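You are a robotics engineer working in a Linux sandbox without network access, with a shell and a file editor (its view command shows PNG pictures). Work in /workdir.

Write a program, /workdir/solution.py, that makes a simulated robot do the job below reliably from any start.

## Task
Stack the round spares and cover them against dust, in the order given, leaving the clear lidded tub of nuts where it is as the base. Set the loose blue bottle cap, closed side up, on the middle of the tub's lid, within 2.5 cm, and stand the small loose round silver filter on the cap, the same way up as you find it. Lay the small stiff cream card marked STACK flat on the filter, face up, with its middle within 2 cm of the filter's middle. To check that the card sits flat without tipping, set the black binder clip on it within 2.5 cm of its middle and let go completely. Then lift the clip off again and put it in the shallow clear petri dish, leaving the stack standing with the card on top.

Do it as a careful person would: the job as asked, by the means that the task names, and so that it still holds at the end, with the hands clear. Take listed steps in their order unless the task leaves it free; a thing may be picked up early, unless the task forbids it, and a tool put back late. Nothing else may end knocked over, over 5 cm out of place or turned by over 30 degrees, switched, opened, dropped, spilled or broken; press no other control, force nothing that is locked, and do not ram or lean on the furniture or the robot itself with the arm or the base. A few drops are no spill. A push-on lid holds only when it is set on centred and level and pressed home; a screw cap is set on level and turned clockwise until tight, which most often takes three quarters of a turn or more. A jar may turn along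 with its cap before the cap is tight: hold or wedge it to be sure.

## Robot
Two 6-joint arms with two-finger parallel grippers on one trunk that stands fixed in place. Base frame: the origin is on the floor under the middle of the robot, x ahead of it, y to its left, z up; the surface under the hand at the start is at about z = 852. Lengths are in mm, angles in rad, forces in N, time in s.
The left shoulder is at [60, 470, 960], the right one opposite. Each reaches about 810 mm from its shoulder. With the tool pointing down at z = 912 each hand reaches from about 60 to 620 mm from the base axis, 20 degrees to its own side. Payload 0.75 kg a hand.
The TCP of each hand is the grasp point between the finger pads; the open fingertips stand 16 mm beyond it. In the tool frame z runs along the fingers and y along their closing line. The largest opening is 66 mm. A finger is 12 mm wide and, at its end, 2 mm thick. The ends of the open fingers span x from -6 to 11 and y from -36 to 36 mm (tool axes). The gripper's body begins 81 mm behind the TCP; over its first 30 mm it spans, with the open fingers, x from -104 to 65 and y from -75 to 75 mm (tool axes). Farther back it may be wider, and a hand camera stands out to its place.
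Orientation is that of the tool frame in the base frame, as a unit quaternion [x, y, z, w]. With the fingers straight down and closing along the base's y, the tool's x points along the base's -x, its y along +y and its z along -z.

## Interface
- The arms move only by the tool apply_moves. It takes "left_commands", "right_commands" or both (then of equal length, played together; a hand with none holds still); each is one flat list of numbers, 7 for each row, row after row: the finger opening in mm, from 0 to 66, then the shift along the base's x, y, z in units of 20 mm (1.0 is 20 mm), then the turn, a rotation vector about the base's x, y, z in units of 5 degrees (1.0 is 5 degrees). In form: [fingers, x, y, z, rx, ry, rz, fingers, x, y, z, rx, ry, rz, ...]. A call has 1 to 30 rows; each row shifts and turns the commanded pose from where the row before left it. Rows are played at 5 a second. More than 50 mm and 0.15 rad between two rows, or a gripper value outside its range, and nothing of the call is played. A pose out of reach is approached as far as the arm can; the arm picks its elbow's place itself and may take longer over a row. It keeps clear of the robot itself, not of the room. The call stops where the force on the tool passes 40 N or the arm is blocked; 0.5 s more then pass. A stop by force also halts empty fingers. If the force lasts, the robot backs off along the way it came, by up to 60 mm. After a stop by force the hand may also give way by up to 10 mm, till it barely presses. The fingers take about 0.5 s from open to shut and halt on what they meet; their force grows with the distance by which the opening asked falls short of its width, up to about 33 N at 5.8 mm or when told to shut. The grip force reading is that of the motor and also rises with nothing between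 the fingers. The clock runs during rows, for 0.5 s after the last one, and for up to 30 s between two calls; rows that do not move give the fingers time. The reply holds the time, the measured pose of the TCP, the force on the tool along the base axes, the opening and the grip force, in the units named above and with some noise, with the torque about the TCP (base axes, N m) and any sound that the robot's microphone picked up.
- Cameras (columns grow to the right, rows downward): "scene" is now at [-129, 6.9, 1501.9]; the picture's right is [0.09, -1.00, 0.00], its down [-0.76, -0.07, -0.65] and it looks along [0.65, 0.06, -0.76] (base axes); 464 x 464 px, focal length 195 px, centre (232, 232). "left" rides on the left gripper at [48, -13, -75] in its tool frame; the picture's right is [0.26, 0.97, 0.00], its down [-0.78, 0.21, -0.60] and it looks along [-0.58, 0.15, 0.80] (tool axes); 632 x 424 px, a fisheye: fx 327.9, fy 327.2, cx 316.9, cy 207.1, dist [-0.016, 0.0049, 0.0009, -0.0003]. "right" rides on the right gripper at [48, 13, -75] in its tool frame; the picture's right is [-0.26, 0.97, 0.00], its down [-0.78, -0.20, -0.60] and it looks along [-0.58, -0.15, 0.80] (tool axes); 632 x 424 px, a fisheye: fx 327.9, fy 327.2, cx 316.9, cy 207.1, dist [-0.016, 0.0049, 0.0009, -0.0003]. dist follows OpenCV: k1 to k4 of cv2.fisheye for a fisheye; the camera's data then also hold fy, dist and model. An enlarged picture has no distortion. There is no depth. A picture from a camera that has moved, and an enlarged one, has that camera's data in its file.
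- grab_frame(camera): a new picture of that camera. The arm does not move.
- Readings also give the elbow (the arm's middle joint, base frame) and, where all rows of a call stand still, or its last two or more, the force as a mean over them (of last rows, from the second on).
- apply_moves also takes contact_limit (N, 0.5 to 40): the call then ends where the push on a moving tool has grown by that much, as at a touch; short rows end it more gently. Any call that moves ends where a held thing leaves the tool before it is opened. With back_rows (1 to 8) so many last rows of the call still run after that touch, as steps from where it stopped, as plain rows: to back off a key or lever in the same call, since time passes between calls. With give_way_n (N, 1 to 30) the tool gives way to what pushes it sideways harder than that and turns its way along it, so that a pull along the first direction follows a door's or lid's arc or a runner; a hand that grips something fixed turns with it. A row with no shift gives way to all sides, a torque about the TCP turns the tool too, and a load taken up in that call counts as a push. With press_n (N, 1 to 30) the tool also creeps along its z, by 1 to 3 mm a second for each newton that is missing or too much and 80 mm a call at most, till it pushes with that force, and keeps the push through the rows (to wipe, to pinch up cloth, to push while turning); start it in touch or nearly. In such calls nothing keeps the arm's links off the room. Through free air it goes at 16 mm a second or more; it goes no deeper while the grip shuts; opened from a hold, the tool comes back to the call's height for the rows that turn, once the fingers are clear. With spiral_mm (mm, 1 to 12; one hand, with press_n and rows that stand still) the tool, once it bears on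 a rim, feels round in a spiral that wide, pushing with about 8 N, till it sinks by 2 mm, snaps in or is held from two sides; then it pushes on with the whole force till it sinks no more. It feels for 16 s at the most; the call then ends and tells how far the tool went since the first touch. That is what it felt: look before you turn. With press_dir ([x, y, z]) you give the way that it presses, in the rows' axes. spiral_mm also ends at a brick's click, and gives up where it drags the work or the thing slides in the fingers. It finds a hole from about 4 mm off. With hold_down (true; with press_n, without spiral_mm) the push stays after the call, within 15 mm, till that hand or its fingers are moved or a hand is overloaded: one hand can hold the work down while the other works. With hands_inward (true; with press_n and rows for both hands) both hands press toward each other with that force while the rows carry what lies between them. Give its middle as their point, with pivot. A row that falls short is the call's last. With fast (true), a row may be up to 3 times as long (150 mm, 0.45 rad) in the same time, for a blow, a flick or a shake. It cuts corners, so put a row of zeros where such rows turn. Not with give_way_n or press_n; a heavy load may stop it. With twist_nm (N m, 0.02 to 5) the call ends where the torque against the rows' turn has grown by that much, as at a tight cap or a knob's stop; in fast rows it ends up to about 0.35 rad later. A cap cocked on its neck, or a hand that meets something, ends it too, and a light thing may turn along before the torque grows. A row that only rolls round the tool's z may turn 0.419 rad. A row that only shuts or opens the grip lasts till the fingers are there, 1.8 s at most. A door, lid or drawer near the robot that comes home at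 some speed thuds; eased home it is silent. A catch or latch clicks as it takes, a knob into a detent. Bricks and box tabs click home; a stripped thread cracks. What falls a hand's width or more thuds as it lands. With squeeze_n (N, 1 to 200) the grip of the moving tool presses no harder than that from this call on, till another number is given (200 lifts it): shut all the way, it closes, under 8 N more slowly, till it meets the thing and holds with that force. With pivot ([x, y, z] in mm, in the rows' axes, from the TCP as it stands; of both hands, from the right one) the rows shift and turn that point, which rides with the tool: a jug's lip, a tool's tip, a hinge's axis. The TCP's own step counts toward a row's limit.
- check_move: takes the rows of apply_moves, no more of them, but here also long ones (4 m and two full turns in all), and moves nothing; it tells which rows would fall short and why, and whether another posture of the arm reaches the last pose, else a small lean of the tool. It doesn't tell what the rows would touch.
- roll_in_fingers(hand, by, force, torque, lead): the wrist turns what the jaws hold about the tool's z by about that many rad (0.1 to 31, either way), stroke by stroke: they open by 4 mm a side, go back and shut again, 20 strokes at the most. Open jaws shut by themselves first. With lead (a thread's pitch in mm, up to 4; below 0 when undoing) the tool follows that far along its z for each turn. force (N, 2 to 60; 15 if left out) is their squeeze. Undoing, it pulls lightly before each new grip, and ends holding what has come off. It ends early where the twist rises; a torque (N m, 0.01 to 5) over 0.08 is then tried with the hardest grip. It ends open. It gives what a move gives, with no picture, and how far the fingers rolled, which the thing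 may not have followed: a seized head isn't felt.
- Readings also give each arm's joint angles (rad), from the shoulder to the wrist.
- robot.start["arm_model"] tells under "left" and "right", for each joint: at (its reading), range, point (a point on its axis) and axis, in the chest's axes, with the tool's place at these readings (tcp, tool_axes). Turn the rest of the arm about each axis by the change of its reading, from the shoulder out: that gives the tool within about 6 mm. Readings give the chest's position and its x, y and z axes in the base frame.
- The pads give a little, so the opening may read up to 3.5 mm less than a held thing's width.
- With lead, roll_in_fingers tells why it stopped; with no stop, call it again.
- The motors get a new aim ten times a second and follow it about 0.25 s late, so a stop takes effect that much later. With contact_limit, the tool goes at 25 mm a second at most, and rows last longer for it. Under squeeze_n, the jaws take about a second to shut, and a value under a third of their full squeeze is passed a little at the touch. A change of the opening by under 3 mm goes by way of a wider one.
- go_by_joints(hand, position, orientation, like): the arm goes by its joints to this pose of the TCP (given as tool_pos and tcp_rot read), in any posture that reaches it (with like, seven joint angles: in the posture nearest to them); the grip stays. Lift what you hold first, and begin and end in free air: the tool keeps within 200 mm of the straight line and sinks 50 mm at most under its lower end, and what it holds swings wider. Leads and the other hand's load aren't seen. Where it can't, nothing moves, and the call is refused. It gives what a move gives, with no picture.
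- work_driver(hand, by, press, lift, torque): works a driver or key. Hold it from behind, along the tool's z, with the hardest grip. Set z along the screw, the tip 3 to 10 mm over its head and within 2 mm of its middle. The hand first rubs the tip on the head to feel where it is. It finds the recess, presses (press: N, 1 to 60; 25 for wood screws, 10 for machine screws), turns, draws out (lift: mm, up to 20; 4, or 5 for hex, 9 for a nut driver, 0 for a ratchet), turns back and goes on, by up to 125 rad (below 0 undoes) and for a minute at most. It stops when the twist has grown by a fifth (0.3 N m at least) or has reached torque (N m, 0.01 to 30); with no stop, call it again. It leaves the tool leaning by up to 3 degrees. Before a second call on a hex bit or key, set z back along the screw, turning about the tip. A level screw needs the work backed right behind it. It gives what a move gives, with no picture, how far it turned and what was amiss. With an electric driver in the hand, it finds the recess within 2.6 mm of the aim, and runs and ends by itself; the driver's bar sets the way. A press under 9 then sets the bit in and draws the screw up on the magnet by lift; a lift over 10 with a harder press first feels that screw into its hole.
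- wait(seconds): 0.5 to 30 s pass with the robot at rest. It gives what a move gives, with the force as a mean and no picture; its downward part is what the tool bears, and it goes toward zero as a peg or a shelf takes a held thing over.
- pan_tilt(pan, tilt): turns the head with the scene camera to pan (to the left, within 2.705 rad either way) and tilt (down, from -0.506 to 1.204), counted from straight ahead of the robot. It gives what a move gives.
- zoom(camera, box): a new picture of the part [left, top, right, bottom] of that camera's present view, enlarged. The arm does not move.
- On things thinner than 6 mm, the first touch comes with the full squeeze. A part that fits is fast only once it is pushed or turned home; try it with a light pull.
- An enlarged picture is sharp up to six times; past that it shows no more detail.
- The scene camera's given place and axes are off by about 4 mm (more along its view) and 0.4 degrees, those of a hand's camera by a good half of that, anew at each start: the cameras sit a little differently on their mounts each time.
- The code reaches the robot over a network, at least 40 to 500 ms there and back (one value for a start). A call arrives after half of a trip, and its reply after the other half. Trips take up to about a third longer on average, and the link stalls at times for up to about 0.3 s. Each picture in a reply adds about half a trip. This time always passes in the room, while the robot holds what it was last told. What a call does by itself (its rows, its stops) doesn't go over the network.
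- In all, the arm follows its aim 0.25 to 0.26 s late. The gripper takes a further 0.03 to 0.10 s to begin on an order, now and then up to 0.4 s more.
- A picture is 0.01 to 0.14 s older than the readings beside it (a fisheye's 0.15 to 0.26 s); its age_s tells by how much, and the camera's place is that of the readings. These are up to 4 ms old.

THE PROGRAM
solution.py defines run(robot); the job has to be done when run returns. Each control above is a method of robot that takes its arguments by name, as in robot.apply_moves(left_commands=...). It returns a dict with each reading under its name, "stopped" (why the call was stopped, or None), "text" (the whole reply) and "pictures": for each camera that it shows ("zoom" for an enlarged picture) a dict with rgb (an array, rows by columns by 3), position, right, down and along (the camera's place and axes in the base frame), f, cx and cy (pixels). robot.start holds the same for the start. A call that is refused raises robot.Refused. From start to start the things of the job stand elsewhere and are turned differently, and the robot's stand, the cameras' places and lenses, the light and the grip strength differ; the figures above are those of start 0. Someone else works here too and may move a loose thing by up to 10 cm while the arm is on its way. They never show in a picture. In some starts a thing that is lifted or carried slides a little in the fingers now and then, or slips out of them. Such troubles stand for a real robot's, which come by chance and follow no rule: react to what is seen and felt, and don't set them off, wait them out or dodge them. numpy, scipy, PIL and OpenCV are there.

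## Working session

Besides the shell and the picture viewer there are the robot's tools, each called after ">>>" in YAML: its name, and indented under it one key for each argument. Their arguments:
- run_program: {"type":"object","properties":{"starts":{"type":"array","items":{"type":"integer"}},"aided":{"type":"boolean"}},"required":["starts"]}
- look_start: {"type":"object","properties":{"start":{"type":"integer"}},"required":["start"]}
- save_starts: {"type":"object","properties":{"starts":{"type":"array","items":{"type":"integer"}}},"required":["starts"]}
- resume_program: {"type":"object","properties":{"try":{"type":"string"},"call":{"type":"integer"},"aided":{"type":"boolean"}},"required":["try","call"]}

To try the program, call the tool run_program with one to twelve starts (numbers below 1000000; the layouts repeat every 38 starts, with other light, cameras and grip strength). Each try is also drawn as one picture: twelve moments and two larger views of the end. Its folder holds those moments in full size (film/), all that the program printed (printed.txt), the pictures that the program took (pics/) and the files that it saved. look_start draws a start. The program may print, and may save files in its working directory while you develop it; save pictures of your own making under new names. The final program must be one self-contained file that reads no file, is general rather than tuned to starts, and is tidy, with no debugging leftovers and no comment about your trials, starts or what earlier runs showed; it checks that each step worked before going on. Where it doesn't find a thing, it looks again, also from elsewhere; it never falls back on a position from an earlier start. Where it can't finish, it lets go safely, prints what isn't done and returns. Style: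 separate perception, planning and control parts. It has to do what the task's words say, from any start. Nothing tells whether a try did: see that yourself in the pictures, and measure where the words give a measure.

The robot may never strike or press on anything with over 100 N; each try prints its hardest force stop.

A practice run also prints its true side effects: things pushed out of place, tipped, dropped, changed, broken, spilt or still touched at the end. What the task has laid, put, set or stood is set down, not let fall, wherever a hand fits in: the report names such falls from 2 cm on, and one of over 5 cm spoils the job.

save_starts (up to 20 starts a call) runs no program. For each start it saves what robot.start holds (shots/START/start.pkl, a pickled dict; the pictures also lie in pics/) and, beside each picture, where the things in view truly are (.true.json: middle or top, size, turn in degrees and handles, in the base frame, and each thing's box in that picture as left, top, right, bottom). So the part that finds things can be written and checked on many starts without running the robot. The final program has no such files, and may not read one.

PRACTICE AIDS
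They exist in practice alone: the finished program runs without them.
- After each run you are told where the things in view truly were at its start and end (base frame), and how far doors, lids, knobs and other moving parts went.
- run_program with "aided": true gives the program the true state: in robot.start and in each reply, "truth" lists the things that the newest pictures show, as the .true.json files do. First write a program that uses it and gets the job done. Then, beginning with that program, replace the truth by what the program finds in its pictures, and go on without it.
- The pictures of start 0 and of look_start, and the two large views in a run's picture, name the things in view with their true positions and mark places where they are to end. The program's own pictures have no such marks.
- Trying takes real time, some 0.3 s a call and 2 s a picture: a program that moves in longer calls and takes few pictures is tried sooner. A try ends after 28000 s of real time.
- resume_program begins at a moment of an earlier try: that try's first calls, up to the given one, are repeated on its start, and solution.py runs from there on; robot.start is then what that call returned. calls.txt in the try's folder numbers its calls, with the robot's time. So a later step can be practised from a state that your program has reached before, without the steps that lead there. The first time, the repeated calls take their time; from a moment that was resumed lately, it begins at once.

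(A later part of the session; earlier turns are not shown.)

```bash
cd /workdir && cat src/60_control* src/70_scout*
```

```text
# ======================================================================================
# Control
# ======================================================================================

LIGHT_JOINTS = np.array([True, False, False, True, True, True])


def friction_band(model, joints):
    """Middle and half width of the range by which each joint's aim can lead it while it rests."""
    elbow, wrist, tool = model.chain(joints)
    outward = unit(np.r_[(wrist - model.shoulder)[:2], 0.0])
    levers = (np.array([elbow, wrist, tool.at]) - model.shoulder) @ outward / 1000.0
    load = levers @ [11.0, 13.0, 4.6]
    middle = [0.0, -0.0023 * load, -0.006, 0.0, 0.0, 0.0]
    half = [0.002, 0.010 + 0.0008 * abs(load), 0.008, 0.003, 0.004, 0.003]
    return np.array(middle), np.array(half)


class Link:
    """The robot, its latest readings and its cameras."""

    def __init__(self, robot):
        self.robot = robot
        self.readings = robot.start
        self.calibration = Calibration({
            side: self._tool(side).inverse() @ self._pose(robot.start["pictures"][side]) for side in SIDES})
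        self._wide = {name: self._view(name, picture) for name, picture in robot.start["pictures"].items()}

    def call(self, control, **arguments):
        try:
            reply = getattr(self.robot, control)(**arguments)
        except self.robot.Refused as refusal:
            raise Trouble(f"{control} was refused: {refusal}") from refusal
        if "left_tool_pos" in reply:
            self.readings = reply
        return reply

    def motors(self, side, tool=None):
        coarse = np.delete(self.readings[f"{side}_joint angles"], 2)
        return NOMINAL[side].sharpened(coarse, tool or self._tool(side))

    def joints(self, side):
        return self.motors(side) + self.calibration.offsets(side)

    def width(self, side):
        return self.readings[f"{side}_grip_width"]

    def picture(self, camera):
        """A full picture, placed by the readings alone."""
        picture = self.call("grab_frame", camera=camera)["pictures"][camera]
        self._wide[camera] = self._view(camera, picture)
        return self._wide[camera]

    def enlarged(self, camera, middle, half):
        """An enlarged square of the camera's view, placed by the readings alone."""
        size = self._wide[camera].size
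        half = min(max(half, size[0] / 12), size.min() / 2)
        middle = np.clip(middle, half, size - half)
        box = [float(edge) for edge in np.r_[middle - half, middle + half]]
        return self._view(camera, self.call("zoom", camera=camera, box=box)["pictures"]["zoom"])

    def outlook(self, camera):
        """What the camera covers now, without taking a picture."""
        motors = None if camera == "scene" else self.motors(camera)
        return self.calibration.corrected(replace(self._wide[camera], motors=motors))

    def close_up(self, camera, points):
        """A calibrated, enlarged picture that holds these points."""
        pixels = self.outlook(camera).project(points)
        low, high = pixels.min(0), pixels.max(0)
        view = self.calibration.corrected(self.enlarged(camera, (low + high) / 2, (high - low).max() / 2))
        if camera != "scene":
            return view
        arms = [arm_parts(self.calibration.kinematics(side), self.joints(side), self.width(side)) for side in SIDES]
        return view.behind(sum(arms, []), 0.006)

    def _tool(self, side):
        return Pose(np.array(self.readings[f"{side}_tool_pos"]),
                    Rotation.from_quat(self.readings[f"{side}_tcp_rot"]).as_matrix())

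    @staticmethod
    def _pose(picture):
        axes = np.array([picture["right"], picture["down"], picture["along"]]).T
        return Pose(np.array(picture["position"]), Rotation.from_matrix(axes).as_matrix())

    def _view(self, camera, picture):
        view = View(camera, picture["rgb"], self._pose(picture),
                    np.array([picture["f"], picture.get("fy", picture["f"])]),
                    np.array([picture["cx"], picture["cy"]]) - 0.5,
                    picture["dist"] if picture.get("model") == "fisheye" else None)
        if camera == "scene":
            return view
        tool = view.pose @ self.calibration.mounts[camera].inverse()
        return replace(view, motors=self.motors(camera, tool), opening=self.width(camera))


class Arm:
    """One arm.  Poses and joints are the calibrated ones; friction is made up for joint by joint."""

    def __init__(self, link, side):
        self.link, self.side = link, side
        self.opening = OPEN
        self._forget_aim()

    @property
    def model(self):
        return self.link.calibration.kinematics(self.side)

    @property
    def joints(self):
        return self.link.joints(self.side)

    @property
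    def pose(self):
        return self.model.forward(self.joints)

    @property
    def width(self):
        return self.link.width(self.side)

    def follow(self, path, pace=30.0, **options):
        """Go through these joint vectors, by about `pace` mm a row, easing in and out."""
        knots = np.array([self.joints, *path])
        poses = [self.model.forward(joints) for joints in knots]
        changes = np.array([a.change_to(b) for a, b in zip(poses, poses[1:])])
        lengths = np.maximum(norm(changes[:, :3]), 330.0 * np.abs(np.diff(knots, axis=0)).max(1))
        lengths = np.r_[0.0, np.cumsum(np.maximum(lengths, 330.0 * norm(changes[:, 3:])) + 1e-6)]
        rows = int(np.ceil(1.3 * lengths[-1] / pace))
        time = np.arange(1, rows + 1) / rows
        along = lengths[-1] * (time - 0.3 * np.sin(2 * np.pi * time) / (2 * np.pi))
        self._drive(np.array([np.interp(along, lengths, column) for column in knots.T]).T, **options)

    def straight(self, target, pace=20.0, **options):
        path = straight_path(self.model, self.joints, target)
        if path is None:
            raise Mishap(f"the {self.side} hand cannot go straight to {target.at.round()}")
        self.follow(path, pace, **options)

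    def swing(self, joints):
        """Go to a posture through free air, also where the wrist has to flip."""
        aim = joints - self.link.calibration.offsets(self.side)
        pose = NOMINAL[self.side].forward(aim)
        reply = self.link.call("go_by_joints", hand=self.side, position=pose.at.tolist(),
                               orientation=Rotation.from_matrix(pose.axes).as_quat().tolist(),
                               like=np.insert(aim, 2, 0.0).tolist())
        self._check(reply)
        middle, half = friction_band(self.model, joints)
        self._aim = aim
        self._lead = np.clip((joints - self.joints - middle) / half, -1.0, 1.0)

    def settle(self, target, point=(0.0, 0.0, 0.0), tolerance=1.5, lean=0.035, tries=7):
        """Bring a point of the hand to where `target` has it; the wrist does the fine work."""
        for _ in range(tries):
            miss = self._miss(self.pose, target, point)
            if norm(miss[:3]) < tolerance and norm(miss[3:]) < lean:
                break
            goal = self.wrist_posture(target, point)
            miss = self._miss(self.model.forward(goal), target, point)
            if norm(miss[:3]) > 0.9 * tolerance or norm(miss[3:]) > 0.9 * lean:
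                goal = self.model.nearest_posture(target, self.joints)
            if goal is None:
                raise Mishap(f"{target.at.round()} is out of the {self.side} hand's reach")
            self.follow([goal], pace=8.0)
        return norm(self._miss(self.pose, target, point)[:3])

    def ease(self, target, point):
        """The last few millimetres, in one slow move: by the light joints alone where they can do it."""
        goal = self.wrist_posture(target, point)
        miss = self._miss(self.model.forward(goal), target, point)
        if abs(miss[2]) > 0.6 or norm(miss[3:]) > 0.06:
            self.straight(target, 3.0)
        else:
            self.follow([goal], pace=4.0)

    def wrist_posture(self, target, point=(0.0, 0.0, 0.0)):
        """The joints that come nearest to `target` with shoulder and elbow left as they are."""
        joints, weight = self.joints, np.array([1.0, 1.0, 3.0, 25.0, 25.0, 25.0])
        for _ in range(3):
            pose, slope = self.model.forward(joints), self.model.jacobian(joints)
            slope[:3] += np.cross(slope[3:].T, pose.axes @ point).T
            slope = np.vstack([weight[:, None] * slope[:, LIGHT_JOINTS], 3.0 * np.eye(4)])
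            miss = np.r_[weight * self._miss(pose, target, point), np.zeros(4)]
            joints[LIGHT_JOINTS] += np.linalg.lstsq(slope, miss, rcond=None)[0]
        return joints

    def fingers(self, opening, rows=1, **options):
        """Open or shut the fingers evenly over so many rows."""
        openings = np.linspace(self.opening, opening, rows + 1)[1:]
        self._play([self._aim] * (rows + 2), [*openings, opening, opening], **options)

    @staticmethod
    def _miss(pose, target, point):
        return np.r_[target.outward(point) - pose.outward(point), pose.change_to(target)[3:]]

    def _drive(self, path, **options):
        """Play one row for each joint vector, then rest the aims in the middle of their bands."""
        start = self.joints
        middle, half = friction_band(self.model, start)
        bias = self._aim - start - middle - self._lead * half
        moving = np.abs(np.r_[[start], path] - start).max(0) > 0.0008
        aims, lead, last = [], self._lead, start
        for joints in path:
            lead = np.where(np.abs(joints - last) > 1e-5, np.sign(joints - last), lead) * moving
            middle, half = friction_band(self.model, joints)
            aims.append(joints + bias + middle + lead * half)
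            last = joints
        aims += [aims[-1]] * 2
        self._play(aims, [self.opening] * len(aims), **options)
        self._lead = np.clip((self._aim - bias - self.joints - middle) / half, -1.0, 1.0)

    def _play(self, aims, openings, **options):
        rows, pose = [], NOMINAL[self.side].forward(self._aim)
        for aim, opening in zip(aims, openings):
            change = pose.change_to(NOMINAL[self.side].forward(aim))
            parts = int(np.ceil(max(norm(change[:3]) / 48.0, norm(change[3:]) / 0.145, 1e-9)))
            rows += [np.r_[opening, change[:3] / 20.0 / parts, np.degrees(change[3:]) / 5.0 / parts]] * parts
            pose = pose.nudged(change)
        self._aim, self.opening = aims[-1], openings[-1]
        for batch in np.array_split(np.array(rows), int(np.ceil(len(rows) / 30))):
            self._check(self.link.call("apply_moves", **{f"{self.side}_commands": batch.ravel().tolist()},
                                       **options))

    def _check(self, reply):
        if reply["stopped"]:
            self._forget_aim()
            raise Mishap(f"the {self.side} arm was stopped: {reply['stopped']}")

    def _forget_aim(self):
        self._aim, self._lead = self.link.motors(self.side), np.zeros(6)


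PARKED = {"left": ((280, 380, 1220), (-22, 15, 0)), "right": ((280, -380, 1220), (22, 15, 0))}


def hand_pose(at, degrees):
    """The hand at this place, with this heading, tilt and roll."""
    return Pose(np.array(at, float), hand_axes(*np.radians(degrees)))


class Mover:
    """Both arms, what they hold, and their ways through the room."""

    def __init__(self, link, room):
        self.arms = {side: Arm(link, side) for side in SIDES}
        self.planners = {side: Planner(room, side) for side in SIDES}
        self.loads = dict.fromkeys(SIDES)
        self.exits = {}  # where a hand that is close round a thing has to go before anywhere else

    def unfold(self):
        """Park the arms from where they start, high over the things, which are not known yet."""
        left = self.arms["left"]
        start = left.pose
        if start.at[1] > 480.0:
            left.straight(start.shifted([-15.0, 0.0, 0.0]))
            left.straight(Pose(np.array([start.at[0] - 15.0, 560.0, min(start.at[2], 1170.0)]), start.axes), 30.0)
            left.straight(hand_pose((215, 400, 1170), (-10, 0, 0)), 30.0)
        for side, arm in self.arms.items():
            arm.swing(self.planners[side].posture(hand_pose(*PARKED[side])))

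    def fly(self, side, hand):
        """The shortest way to a pose, from high up to high up."""
        arm = self.arms[side]
        arm.follow([arm.model.nearest_posture(hand, arm.joints)], 40.0)

    def travel(self, side, hand):
        """A way to a pose that keeps clear of the things."""
        arm, planner, load = self.arms[side], self.planners[side], self.loads[side]
        if side in self.exits:
            arm.straight(self.exits.pop(side), 7.0)
        goal = planner.posture(hand)
        if goal is None:
            raise Mishap(f"{hand.at.round()} is out of the {side} hand's reach")
        if np.abs(goal - arm.joints).max() < 0.06:
            return
        for stops in ([arm.joints, goal], [arm.joints, planner.posture(hand_pose(*PARKED[side])), goal]):
            legs = [planner.route(start, end, arm.width, load) for start, end in zip(stops, stops[1:])]
            if all(legs):
                return arm.follow(sum(legs, []), 32.0 if load else 44.0)
        raise Trouble(f"there is no clear way for the {side} arm")

    def park(self, side):
        self.travel(side, hand_pose(*PARKED[side]))
# ======================================================================================
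# Keeping track of the things
# ======================================================================================

SURVEY_POSES = {
    "left": [((350, 270, 1090), (-35, 0, 0)), ((330, 330, 1060), (-10, 15, 45)), ((400, 180, 1070), (-65, 20, -40)),
             ((500, 300, 1080), (-25, 30, 0)), ((420, 40, 1100), (-35, 45, 60)), ((380, 60, 1090), (-80, 35, -50)),
             ((300, 200, 1060), (-50, 5, 0))],
    "right": [((320, -170, 1090), (50, 0, 0)), ((340, -80, 1070), (65, 15, 40)), ((330, -130, 1060), (25, 20, -45)),
              ((460, -230, 1110), (25, 5, 0)), ((420, -60, 1090), (50, 35, 0)), ((330, -20, 1080), (70, 25, -60))]}
LOOKOUTS = [  # a hand, its pose, and the middle of the part of the bench that it sees from there
    ("right", ((470, -270, 1100), (15, 5, 0)), (580.0, -240.0)),
    ("right", ((430, -90, 1100), (42, 18, 0)), (540.0, 0.0)),
    ("right", ((290, -170, 1100), (40, 0, 0)), (370.0, -100.0)),
    ("left", ((500, 230, 1110), (-25, 15, 0)), (640.0, 170.0)),
    ("left", ((300, 170, 1100), (-45, 0, 0)), (380.0, 100.0)),
    ("left", ((340, 370, 1100), (-15, 0, 0)), (450.0, 340.0))]
HOLDERS = {CAP: (TUB,), FILTER: (TUB, CAP), CARD: (FILTER,), CLIP: (TUB, CARD, DISH, BOX)}
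IN_HAND = {  # how far a thing may have shifted along, and turned about, the hand's axes
    CAP: (3.0, 0.7, 3.0, 0.02, 0.1, 0.02), FILTER: (3.0, 0.7, 3.0, 0.02, 0.1, 0.02),
    CARD: (4.0, 0.3, 4.0, 0.03, 0.08, 0.02), CLIP: (3.0, 0.7, 3.0, 0.02, 0.02, 0.02)}


class Scout:
    """Finds out what is where, with whichever camera can tell."""

    def __init__(self, link, room, mover):
        self.link, self.room, self.mover = link, room, mover
        self.eyes = Eyes(link)
        self.tiles = []
        self.last_seen = {}
        self.screened = set()  # the things that only a hand's camera could find
        self.doubts = []  # things, and poses in which they seemed to be but were not met

    def survey(self):
        """Map the bench, and calibrate the arms and the cameras on that map."""
        calibration = self.link.calibration
        self.link.call("pan_tilt", pan=0.0, tilt=0.75)
        wide = self.link.picture("scene")
        tiles = [self.link.enlarged("scene", wide.project(middle), 0.0) for middle in TILE_MIDDLES]
        calibration.set_map(tiles)
        for side in SIDES:
            matched = 0
            for pose in SURVEY_POSES[side]:
                self.mover.fly(side, hand_pose(*pose))
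                matched += calibration.learn(self.link.picture(side), (15, 3) if matched else (40, 8, 3))
            self.mover.fly(side, hand_pose(*PARKED[side]))
        for view in list(calibration.sightings):
            calibration.learn(view, (3,))
        note('misfit', [round(calibration.misfit(side), 4) for side in SIDES], len(calibration.sightings))  # dev
        if max(map(calibration.misfit, SIDES)) > 0.01:
            raise Trouble("the cameras could not be calibrated")
        self.tiles = [calibration.corrected(view) for view in tiles]
        toolbox = find_toolbox(calibration.corrected(wide), self.room.bench)
        if toolbox:
            self.record(*toolbox)

    def record(self, shape, pose):
        self.room.places[shape], self.last_seen[shape] = pose, pose.at
        self.screened.discard(shape)

    def doubt(self, shape):
        self.doubts.append((shape, self.room.places[shape]))
        self.screened.discard(shape)

    def locate(self, shape):
        """Make sure of a thing's place; if it is not where it was, search for it."""
        if shape in self.screened and shape in self.room.places:
            return
        known = self.room.places.pop(shape, None)
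        if known:
            pose = self.remeasure("scene", shape, known)
            if pose:
                return self.record(shape, pose)
            support = self.room.support_of(known)
            if support and shape is not CARD:
                self.locate(support)
        self._search(shape)

    def remeasure(self, camera, shape, pose):
        """The thing's pose as this camera has it, if that is near the one expected; else None."""
        if camera == "scene":
            fit = self.eyes.measure(camera, shape, Leeway(pose, shape.standing(3.5)))
            note('scene', shape.name, fit.quality, fit.pose.at - pose.at, np.degrees(wrap(fit.pose.yaw - pose.yaw)))  # dev
            return fit.pose if self._belief(shape, fit) > 0.8 * CONVINCING[shape] else None
        play, depth = (3.5, 3.5) if self.mover.arms[camera].pose.axes[2, 2] > -0.3 else (2.5, 1.5)
        fit = self.eyes.measure(camera, shape, Leeway(pose, shape.standing(play) + np.r_[depth * UP, 0.0, 0.0, 0.0]))
        note('close', shape.name, fit.quality, fit.pose.at - pose.at, np.degrees(wrap(fit.pose.yaw - pose.yaw)))  # dev
        return fit.pose if fit.quality > PRESENT else None

    def confirm(self, camera, shape, pose):
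        """The same; it is a mishap if the thing seems to be gone, unless a search has led back to this place."""
        seen, known = self.remeasure(camera, shape, pose), self.room.places[shape]
        if seen or self._doubted(shape, known) or (shape is not CLIP and self.remeasure("scene", shape, known)):
            return seen or pose
        self.doubt(shape)
        raise Mishap(f"the {shape.name} is not where it was")

    def grip_seen(self, side, offset):
        """The hand's pose in the frame of the thing that it holds, or None if that is not seen there.

        The hand's camera sees the card edge on, so that is left to the scene camera, to which the
        hand seems `offset` short of its readings."""
        shape, grip, _ = self.mover.loads[side]
        hand = self.mover.arms[side].pose
        camera, least = side, PRESENT
        if shape is CARD:
            hand, camera, least = hand.shifted(-offset), "scene", 0.42
        pose, pivot = hand @ grip.hand.inverse(), hand @ Pose(PINCH)
        self.last_seen[shape] = np.r_[pose.at[:2], self.room.bench]
        fit = self.eyes.measure(camera, shape, *(Leeway(pose, widening * np.array(IN_HAND[shape]), pivot)
                                                 for widening in (0.35, 1.0, 2.5)))
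        note('held', shape.name, fit.quality, pose.change_to(fit.pose)[:3], np.degrees(pose.change_to(fit.pose)[3:] @ hand.axes), self.mover.arms[side].width)  # dev
        return fit.pose.inverse() @ hand if fit.quality > least else None

    def _doubted(self, shape, pose):
        return sum(other is shape and is_same(shape, pose, place) for other, place in self.doubts)

    def _belief(self, shape, fit):
        return fit.quality - 0.15 * self._doubted(shape, fit.pose)

    def _search(self, shape):
        best, camera = Fit(None, 0.0), None
        for views in self._viewpoints(shape):
            fits = [Fit(fit.pose, self._belief(shape, fit))
                    for places in self._surfaces(shape) for fit in search(shape, views, places)]
            note('search', shape.name, views[0].camera, [(round(f.quality, 2), f.pose.at.round().tolist()) for f in sorted(fits, key=lambda f: -f.quality)[:3]])  # dev
            for fit in fits:
                if fit.quality > best.quality:
                    best, camera = fit, views[0].camera
            if best.quality > CONVINCING[shape]:
                break
        if best.quality < CONVINCING[shape] * (0.7 if shape in (CLIP, DISH, BOX) else 1.0):
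            raise Trouble(f"the {shape.name} cannot be found")
        self.record(shape, best.pose)
        if camera != "scene":
            self.screened.add(shape)

    def _surfaces(self, shape):
        """The grids of places at which the thing could stand."""
        def round_about(middle, reach):
            places = level_grid([(value - reach, value + reach) for value in middle[:2]], middle[2], shape.step)
            return places[norm(places - middle) < reach]

        if shape is BOX:
            return [round_about(np.r_[self.room.places[CARD].at[:2], self.room.bench], 120.0)]
        level = self.room.bench + (BOX.height if shape is CARD else 0.0)
        holders = [holder for holder in HOLDERS.get(shape, ()) if holder in self.room.places and shape in self.last_seen]
        return ([level_grid(SEARCH_AREA, level, shape.step).reshape(-1, 3)]
                + [round_about(self.room.top_of(holder), holder.radius) for holder in holders])

    def _viewpoints(self, shape):
        """Sets of pictures to search, from the handiest to those for which a hand has to move."""
        hint = self.last_seen.get(shape)
        if shape is BOX:
            hint = self.room.places[CARD].at - BOX.height / 2 * UP
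        if hint is None:
            yield self.tiles
            hint = self.room.places[BOX].at + [150.0, 0.0, 0.0] if BOX in self.room.places else TILE_MIDDLES.mean(0)
        else:
            yield [self.eyes.tile("scene", hint, min(150.0 + shape.radius, 210.0))]
            yield [self.eyes.tile("scene", middle) for middle in TILE_MIDDLES]
        for side, pose, middle in sorted(LOOKOUTS, key=lambda lookout: norm(lookout[2] - hint[:2])):
            if not self.mover.loads[side]:
                self.mover.travel(side, hand_pose(*pose))
                spots = np.r_[middle, self.room.bench] + 75.0 * spokes(4, 0.5)
                views = [self.eyes.tile(side, spot, 100.0) for spot in spots]
                self.mover.park(side)
                yield views
```

```bash
cd /workdir && cat src/30_shapes* src/40_eyes*
```

```text
# ======================================================================================
# Perception: the things' shapes, and how they are matched to pictures
# ======================================================================================
# An edge is a row of 13 numbers: a point, the edge's direction there, the outward normals
# of the two faces that meet in it, and 1 if it shows only where it is part of the outline.


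def edge_rows(points, directions, face, other_face, outline_only=False):
    parts = np.broadcast_arrays(points, unit(directions), face, other_face)
    return np.column_stack([*parts, np.full(len(points), float(outline_only))])


def spokes(count, start=0.0):
    angles = (np.arange(count) + start) * 2 * np.pi / count
    return np.column_stack([np.cos(angles), np.sin(angles), np.zeros(count)])


def rim(radius, height, facing=0.0, count=48):
    """A level circle: the top (1) or bottom (-1) edge of a cylinder, or (0) one seen from all sides."""
    outward = spokes(count)
    faces = (facing * UP, outward) if facing else (UP, -UP)
    return edge_rows(radius * outward + height * UP, np.cross(UP, outward), *faces)


def flank(radii, heights, count=5):
    """The two straight lines that bound a cylinder or cone in a picture."""
    direction = (radii[1] - radii[0]) * spokes(48) + (heights[1] - heights[0]) * UP
    return np.vstack([edge_rows(radii[0] * spokes(48) + heights[0] * UP + share * direction, direction,
                                spokes(48, -0.5), spokes(48, 0.5), True)
                      for share in (np.arange(count) + 0.5) / count])


def line(corners, step, faces=(UP, -UP), outline_only=False):
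    rows = []
    for start, end in zip(np.array(corners[:-1], float), np.array(corners[1:], float)):
        count = max(1, round(norm(end - start) / step))
        shares = (np.arange(count)[:, None] + 0.5) / count
        rows.append(edge_rows(start + shares * (end - start), end - start, *np.array(faces, float), outline_only))
    return np.vstack(rows)


def rectangle(length, width, height, step):
    return line([(length, width, height), (-length, width, height), (-length, -width, height),
                 (length, -width, height), (length, width, height)], step)


def block_outline(length, width, height):
    rows = []
    for outward in spokes(4):
        along = np.cross(UP, outward)
        ends = [(outward + sign * along) * [length, width, 0.0] for sign in (-1.0, 1.0)]
        rows += [line([end + height * UP for end in ends], 8.0, (UP, outward), True),
                 line(ends, 8.0, (-UP, outward), True),
                 line([ends[1], ends[1] + height * UP], 8.0, (outward, along), True)]
    return np.vstack(rows)


def mirrored(edges):
    return np.vstack([edges, edges * np.r_[[1.0, -1.0, 1.0] * 4, 1.0]])


def clip_edges():
    """The clip on its side: x runs from its mouth through its spine (the origin) to its handles."""
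    top, side, back = (-0.45, 0.0, 0.9), (0.0, 1.0, 0.0), (1.0, 0.0, 0.0)
    mouth, shoulder, heel = (-19.4, 12.7, 2.0), (0.0, 12.7, 11.3), (0.0, 12.7, 1.6)
    return mirrored(np.vstack([
        line([(-19.4, 0.0, 2.0), mouth, shoulder, (0.0, 0.0, 11.3)], 2.5),
        line([mouth, heel], 3.0, (side, side)),
        line([heel, shoulder], 3.0, (side, back)),
        line([(-14.6, 8.0, 6.4), (4.0, 5.0, 14.7), (19.2, 7.8, 22.2), (19.2, 0.0, 22.2)], 2.5, (top, back)),
        line([(6.0, 5.3, 2.2), (19.1, 7.7, 2.2), (19.1, 0.0, 2.2)], 3.0)]))


@dataclass(frozen=True, eq=False)
class Shape:
    """A thing as it stands: the origin is in the middle of its underside."""
    name: str
    radius: float
    height: float
    edges: np.ndarray = None
    colours: Callable = None
    tone: Callable = None
    half: tuple = None  # half its length and width, unless it is round
    wall: float = 0.0  # of a hollow thing
    symmetry: float = 0.0  # the turn after which it looks the same; 0 for round things
    detail: float = 0.25  # the finest edge detail that is worth looking at
    step: float = 2.5  # of the grid on which it is searched

    def bounds(self, margin=0.0):
        side = self.radius + margin
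        return np.array([[x, y, z] for x in (-side, side) for y in (-side, side) for z in (0.0, self.height)])

    def distance(self, points):
        """How far each point (given in the thing's frame) is outside it."""
        if self.half is None:
            beside = norm(points[..., :2]) - self.radius
        else:
            over = np.abs(points[..., :2]) - self.half
            beside = norm(np.maximum(over, 0.0)) + np.minimum(over.max(-1), 0.0)
        if self.wall:
            beside = np.maximum(beside, -beside - self.wall)
        above = np.abs(points[..., 2] - self.height / 2) - self.height / 2
        return np.hypot(np.maximum(beside, 0.0), np.maximum(above, 0.0)) + np.minimum(np.maximum(beside, above), 0.0)

    def standing(self, play):
        """How far the six coordinates may be off when it stands level at a known height."""
        return np.array([play, play, 0.0, 0.0, 0.0, play / self.radius * (self.symmetry > 0)])

    def seen(self, eyes):
        """Which edges face each eye (given in the thing's frame)."""
        points, facing = self.edges[:, :3], []
        for normals in (self.edges[:, 6:9], self.edges[:, 9:12]):
            facing.append(eyes @ normals.T > (points * normals).sum(1))
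        return np.where(self.edges[:, 12] > 0, facing[0] ^ facing[1], facing[0] | facing[1])


# Colour tests: rings of log colours on the thing and round it, both relative to the bench.
def typical(ring):
    return np.median(ring, axis=-2)


def shade_of(ring):
    return typical(ring).mean(-1)


def is_blue(on, _):
    red, green, blue = typical(on).T
    return (blue - green > 0.2) & (green > red)


def is_bright(on, _):
    return shade_of(on) > 0.45


def is_pale(on, around):
    return is_bright(on, around) & (np.ptp(typical(on), axis=-1) < 0.4)


def is_plain_pale(on, around):
    return is_pale(on, around) & (np.ptp(on[..., 2] - on[..., 0], axis=-1) < 0.2)


def is_pale_spot(on, around):
    return is_pale(on, around) & (shade_of(on) - shade_of(around) > 0.35)


def is_dark(on, _):
    return (shade_of(on) < 0.9) & (np.ptp(typical(on), axis=-1) < 0.3)


def is_on_dark(on, around):
    return is_dark(on, around) & (shade_of(around) < 0.8)


# Tones: what is kept of a picture (with `scale` pixels to the mm) when its edges are taken.
def without_print(image, scale):
    """Brightness with fine dark print wiped out, and how yellow each spot is."""
    yellow = cv2.medianBlur(image[..., :2].min(-1) - image[..., 2], 5)
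    return np.dstack([cv2.morphologyEx(image.mean(-1), cv2.MORPH_CLOSE, disc(1.5 * scale)), 3.0 * yellow])


def silhouette(image, scale):
    """All that is much brighter than the bench, in one even shade."""
    shade = np.minimum(image.max(-1), 2.2 * np.percentile(image.max(-1), 25))
    return np.dstack([cv2.morphologyEx(shade, cv2.MORPH_CLOSE, disc(2.5 * scale))] * 2)


TUB = Shape("tub", 60.5, 122.0, np.vstack([rim(60.5, 122.0, 1, 72), flank((48.0, 57.0), (0.0, 108.0), 10),
                                           rim(48.0, 0.0, -1)]), is_pale, detail=0.5, step=5.0)
CAP = Shape("cap", 23.5, 26.0, np.vstack([rim(23.3, 25.7, 1), flank((23.5, 23.5), (0.0, 25.0)),
                                          rim(23.5, 0.0, -1)]), is_blue)
FILTER = Shape("filter", 18.5, 22.0, np.vstack([rim(18.3, 14.4, 1), flank((18.5, 18.5), (6.8, 14.3), 3),
                                                rim(18.4, 6.8, -1), rim(14.7, 14.6, 0, 24)]), is_pale_spot)
CARD = Shape("card", 74.0, 0.4, rectangle(63.5, 38.0, 0.2, 4.0), is_plain_pale, without_print,
             half=(63.5, 38.0), symmetry=np.pi, step=4.0)
BOX = Shape("glove box", 124.0, 66.0, block_outline(107.5, 61.0, 66.0), is_bright, silhouette,
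            half=(107.5, 61.0), symmetry=np.pi, detail=0.8, step=6.0)
CLIP = Shape("clip", 23.0, 23.0, clip_edges(), is_dark, half=(20.0, 13.0), symmetry=2 * np.pi, detail=0.5, step=1.8)
DISH = Shape("dish", 44.0, 14.0, np.vstack([rim(43.5, 14.0, 0, 64), rim(43.5, 1.0)]), is_on_dark,
             wall=4.0, detail=0.7, step=3.0)


def shares(support, seen, normals):
    """The mean support of the edges that are seen, for each of four directions in the picture."""
    weights = (normals @ spokes(8)[:4, :2].T) ** 2
    return (support * seen) @ weights / (seen @ weights + 4.0)


def balanced(share):
    """One figure from the four shares, which is high only if all of them are."""
    return (share.min(-1) + share.mean(-1)) / 2


class EdgeImage:
    """The direction and strength of a picture's edges, at the scale that suits one thing."""

    def __init__(self, view, shape, place):
        self.view, self.shape = view, shape
        self.scale = view.focal[0] / norm(place - view.pose.at)
        self.grain = max(0.8, shape.detail * self.scale)
        image = view.rgb.astype(np.float32)
        if shape.tone:
            image = shape.tone(image, self.scale)
        image = blur(image, 0.7 * self.grain)
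        across, down = (cv2.Sobel(image, cv2.CV_32F, *order) for order in ((1, 0), (0, 1)))
        tensor = blur(np.dstack([(across ** 2 - down ** 2).sum(-1), 2 * (across * down).sum(-1),
                                 (across ** 2 + down ** 2).sum(-1)]), self.grain)
        self.tensor = tensor / (6.0 * np.median(tensor[..., 2]) + 1.0)
        self.visible = np.ones(image.shape[:2], np.uint8) if view.hidden is None else (~view.hidden).astype(np.uint8)
        self.visible[:2] = self.visible[-2:] = self.visible[:, :2] = self.visible[:, -2:] = 0

    def busyness(self, places):
        """How much detail there is round each place."""
        detail = blur(self.tensor[..., 2] / (self.tensor[..., 2] + 1.0) * self.visible, 7.0 * self.scale)
        return sample_all(detail, self.view.project(places + self.shape.height / 3 * UP))

    def agreement(self, yaws, places):
        """For each yaw and place, how much of the shape's edges the picture bears out."""
        view, shape = self.view, self.shape
        directions = self._directions(0.4 * shape.step)
        block = max(view.focal[0] / self.scale / 30.0, 5.0 * shape.step)
        blocks = np.unique(places // block, axis=0, return_inverse=True)[1].ravel()
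        scores = np.zeros((len(yaws), len(places)))
        for members in (blocks == number for number in range(blocks.max() + 1)):
            middle, rise = places[members].mean(0), shape.height / 2 * UP
            shifts = view.project(places[members] + rise) - view.project(middle + rise)
            for row, yaw in enumerate(yaws):
                _, pixels, normals = self._laid(level_pose(middle, yaw))
                scores[row, members] = self._score(directions, pixels + shifts[:, None], normals)
        return scores

    def support(self, leeway, amounts):
        """The same for each of these poses within a leeway, and the pixels of the shape's edges there."""
        points, _, normals = self._laid(leeway.pose)
        pixels = self.view.project(leeway.points_for(amounts, points))
        return self._score(self._directions(0.6), pixels, normals), pixels

    def trace(self, pose, reach):
        """The thing's points in view, the nearest fitting edge for each, its normal and a weight."""
        points, pixels, normals = self._laid(pose)
        shown = sample(self.visible, pixels[None])[0] > 0
        points, pixels, normals = points[shown], pixels[shown], normals[shown]
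        if not shown.any():
            return points, pixels, normals, np.zeros(0)
        steps = np.linspace(-1.0, 1.0, 31)
        reach = max(reach * self.scale, 2.5 * self.grain)
        spots = pixels[:, None] + reach * steps[:, None] * normals[:, None]
        strength = np.sqrt(np.maximum(self._along(sample(self.tensor, spots), normals[:, None]), 0.0))
        peaks = (strength[:, 1:-1] >= strength[:, :-2]) & (strength[:, 1:-1] >= strength[:, 2:])
        merit = peaks * np.sqrt(strength[:, 1:-1]) * np.exp(-1.5 * steps[1:-1] ** 2)
        best, rows = merit.argmax(1) + 1, np.arange(len(points))
        before, peak, after = (strength[rows, best + k] for k in (-1, 0, 1))
        offsets = reach * (steps[best] + np.clip(peak_offset(before, peak, after), -0.5, 0.5) / 15.0)
        weights = (merit.max(1) > 0) * peak ** 2 / (peak ** 2 + 1.0)
        return points, pixels + offsets[:, None] * normals, normals, weights

    def _directions(self, softness):
        return blur(self.tensor[..., :2] / (self.tensor[..., 2:] + 1.0), max(0.5, softness * self.scale))

    def _score(self, directions, pixels, normals):
        return balanced(shares(self._along(sample(directions, pixels), normals), sample(self.visible, pixels), normals))

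    def _laid(self, pose):
        """The points of the edges that face the camera, their pixels, and the edges' normals there."""
        edges = self.shape.edges[self.shape.seen(pose.inward(self.view.pose.at))]
        pixels = self.view.project(pose.outward(edges[:, :3]))
        along = unit(self.view.project(pose.outward(edges[:, :3] + 0.5 * edges[:, 3:6])) - pixels)
        return edges[:, :3], pixels, along[:, ::-1] * [1.0, -1.0]

    @staticmethod
    def _along(tensor, normals):
        across, down = normals[..., 0], normals[..., 1]
        return tensor[..., 0] * (across ** 2 - down ** 2) + tensor[..., 1] * 2 * across * down


class Fit(NamedTuple):
    pose: Pose
    quality: float  # the share of the shape's edges that the picture bears out


class Leeway:
    """The poses that a thing may have: near `pose`, shifted along and turned about the axes of `pivot`.

    `spread` tells how far each of these six coordinates is likely to be off; 0 fixes it."""

    def __init__(self, pose, spread, pivot=None):
        self.pose, self.pivot = pose, pivot or Pose(pose.at)
        self.steps = np.diag(np.array(spread, float))[np.array(spread) > 0]

    def pose_for(self, amounts):
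        change = amounts @ self.steps
        return self.pivot @ Pose(change[:3], turn_by(change[3:])) @ self.pivot.inverse() @ self.pose

    def points_for(self, amounts, points):
        """Where the thing's points are for each row of amounts."""
        changes, points = amounts @ self.steps, self.pivot.inward(self.pose.outward(points))
        turns = Rotation.from_rotvec(changes[:, 3:]).as_matrix()
        return self.pivot.outward(points @ turns.transpose(0, 2, 1) + changes[:, None, :3])


def refine(image, leeway, reaches, amounts=None):
    """The pose that fits the picture's edges, each looked for within ever smaller reaches."""
    def misses(amounts):
        return ((image.view.project(leeway.pose_for(amounts).outward(points)) - found) * normals).sum(1) / image.grain

    def costs(amounts):
        miss = misses(amounts)
        return np.r_[np.sign(miss) * np.sqrt(weights * np.log1p(miss ** 2)), amounts]

    amounts = np.zeros(len(leeway.steps)) if amounts is None else amounts
    for reach in reaches:
        points, found, normals, weights = image.trace(leeway.pose_for(amounts), reach)
        amounts = least_squares(costs, amounts, method="lm", xtol=1e-4, ftol=1e-4).x
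    support = weights * (np.abs(misses(amounts)) < 1.3)
    return Fit(leeway.pose_for(amounts), balanced(shares(support, support >= 0, normals))), norm(amounts)


def best_fit(image, leeway, tries=4):
    """The best pose anywhere within the leeway."""
    amounts = 2.2 * (2.0 * qmc.Halton(len(leeway.steps), seed=0).random(2000) - 1.0)
    scores, pixels = image.support(leeway, amounts)
    starts = [None]
    for _ in range(tries):
        best = np.argmax(scores - 0.004 * (amounts ** 2).sum(1))
        starts.append(amounts[best])
        scores[norm(pixels - pixels[best]).mean(1) < 1.2 * image.scale] = -1.0
    fits = [refine(image, leeway, (1.5, 0.8, 0.5), start) for start in starts]
    return max(fits, key=lambda pair: pair[0].quality - 0.01 * pair[1] ** 2)[0]


def colour_fits(view, shape, places):
    """At which places the picture's colours would suit the thing."""
    image = np.log(view.rgb.astype(np.float32) + 4.0)
    shade = image.mean(-1)
    bench = np.median(image[np.abs(shade - np.percentile(shade, 25)) < 0.15], axis=0)
    scale = view.focal[0] / np.median(norm(places - view.pose.at))
    image = blur(image - bench, max(1.0, 2.0 * scale))
    middle = places + min(shape.height, shape.edges[:, 2].max()) * UP
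    rings = [sample_all(image, view.project(middle[:, None] + radius * spokes(count)))
             for radius, count in ((0.42 * shape.radius, 11), (1.5 * shape.radius + 5.0, 5))]
    return shape.colours(*rings) & view.shows(middle, 0.5 * shape.radius * scale)
# ======================================================================================
# Perception: looking for the things and measuring them
# ======================================================================================

SEARCH_AREA = ((220.0, 780.0), (-400.0, 520.0))
TILE_MIDDLES = np.array([(x, y, BENCH_Z) for x, ys in ((360, (420, 220, 20, -180, -380)), (610, (420, 180, -60, -300)))
                         for y in ys])
CONVINCING = {TUB: 0.45, CAP: 0.38, FILTER: 0.45, CARD: 0.53, BOX: 0.26, CLIP: 0.38, DISH: 0.34}
PRESENT = 0.32  # the least quality of a fit from close by that bears out a thing's expected place
LID_RIM, TOOLBOX_HEIGHT = 133.0, 185.0


def candidates(view, shape, places, count=4):
    """The likeliest poses, well apart, of a thing that stands at one of these places."""
    places = places[colour_fits(view, shape, places)] if len(places) else places
    if not len(places):
        return []
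    image = EdgeImage(view, shape, np.median(places, axis=0))
    if shape is CLIP:
        busyness = image.busyness(places)
        places = places[busyness >= min(0.28, busyness.max())]
    yaws = np.arange(0.0, max(shape.symmetry, 0.01), 1.5 * shape.step / shape.radius)
    scores = image.agreement(yaws, places)
    found = []
    for _ in range(count):
        turn, place = np.unravel_index(scores.argmax(), scores.shape)
        if scores[turn, place] < 0.05:
            break
        leeway = Leeway(level_pose(places[place], yaws[turn]), shape.standing(1.5 * shape.step))
        fit = refine(image, leeway, (shape.step, 0.5 * shape.step, 0.5))[0]
        found.append(Fit(fit.pose, 0.6 * fit.quality + 0.4 * scores[turn, place]))
        scores[np.ix_(np.abs(wrap(yaws - yaws[turn])) < 0.6, norm(places - places[place]) < 12.0)] = 0.0
    return found


def search(shape, views, places):
    """The poses at which the thing seems to stand, each place judged in the picture that holds it best."""
    middles = places + shape.height / 2 * UP
    best = np.argmin([np.abs(view.project(middles) - view.size / 2).max(-1) for view in views], axis=0)
    return [fit for number, view in enumerate(views)
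            for fit in candidates(view, shape, places[(best == number) & view.shows(middles)])]


def find_toolbox(view, bench):
    """A block that holds the toolbox, by its yellow lid, and the block's pose; None if none is in view."""
    red, green, blue = view.rgb.astype(float).transpose(2, 0, 1)
    yellow = ((red > 2.0 * blue + 25.0) & (green > 1.5 * blue + 10.0) & (red > green)).astype(np.uint8)
    count, labels, sizes, _ = cv2.connectedComponentsWithStats(cv2.morphologyEx(yellow, cv2.MORPH_OPEN, disc(2)))
    if count < 2 or sizes[1:, cv2.CC_STAT_AREA].max() < 400:
        return None
    lid = view.on_level(np.argwhere(labels == 1 + sizes[1:, cv2.CC_STAT_AREA].argmax())[:, ::-1], bench + LID_RIM)
    low, high = lid.min(0)[:2], lid.max(0)[:2]
    return (Shape("toolbox", norm(high - low) / 2, TOOLBOX_HEIGHT, half=tuple((high - low) / 2)),
            level_pose(np.r_[(low + high) / 2, bench]))


def is_same(shape, pose, other):
    return norm(pose.at - other.at) < 8.0 and abs(wrap(pose.yaw - other.yaw, shape.symmetry or 0.1)) < 0.3


class Eyes:
    """Takes the pictures and measures things in them."""

    def __init__(self, link):
        self.link = link

    def tile(self, camera, middle, reach=110.0):
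        return self.link.close_up(camera, middle + reach * spokes(8))

    def close_up(self, camera, shape, pose):
        return self.link.close_up(camera, pose.outward(shape.bounds(10.0)))

    def measure(self, camera, shape, *leeways):
        """The thing's pose in a new picture; each of the ever wider leeways has to give a clearly better fit."""
        pose = leeways[0].pose
        image = EdgeImage(self.close_up(camera, shape, pose), shape, pose.at)
        fits = [best_fit(image, leeway) for leeway in leeways]
        return max((Fit(fit.pose, fit.quality - 0.05 * rank) for rank, fit in enumerate(fits)),
                   key=lambda fit: fit.quality)
```

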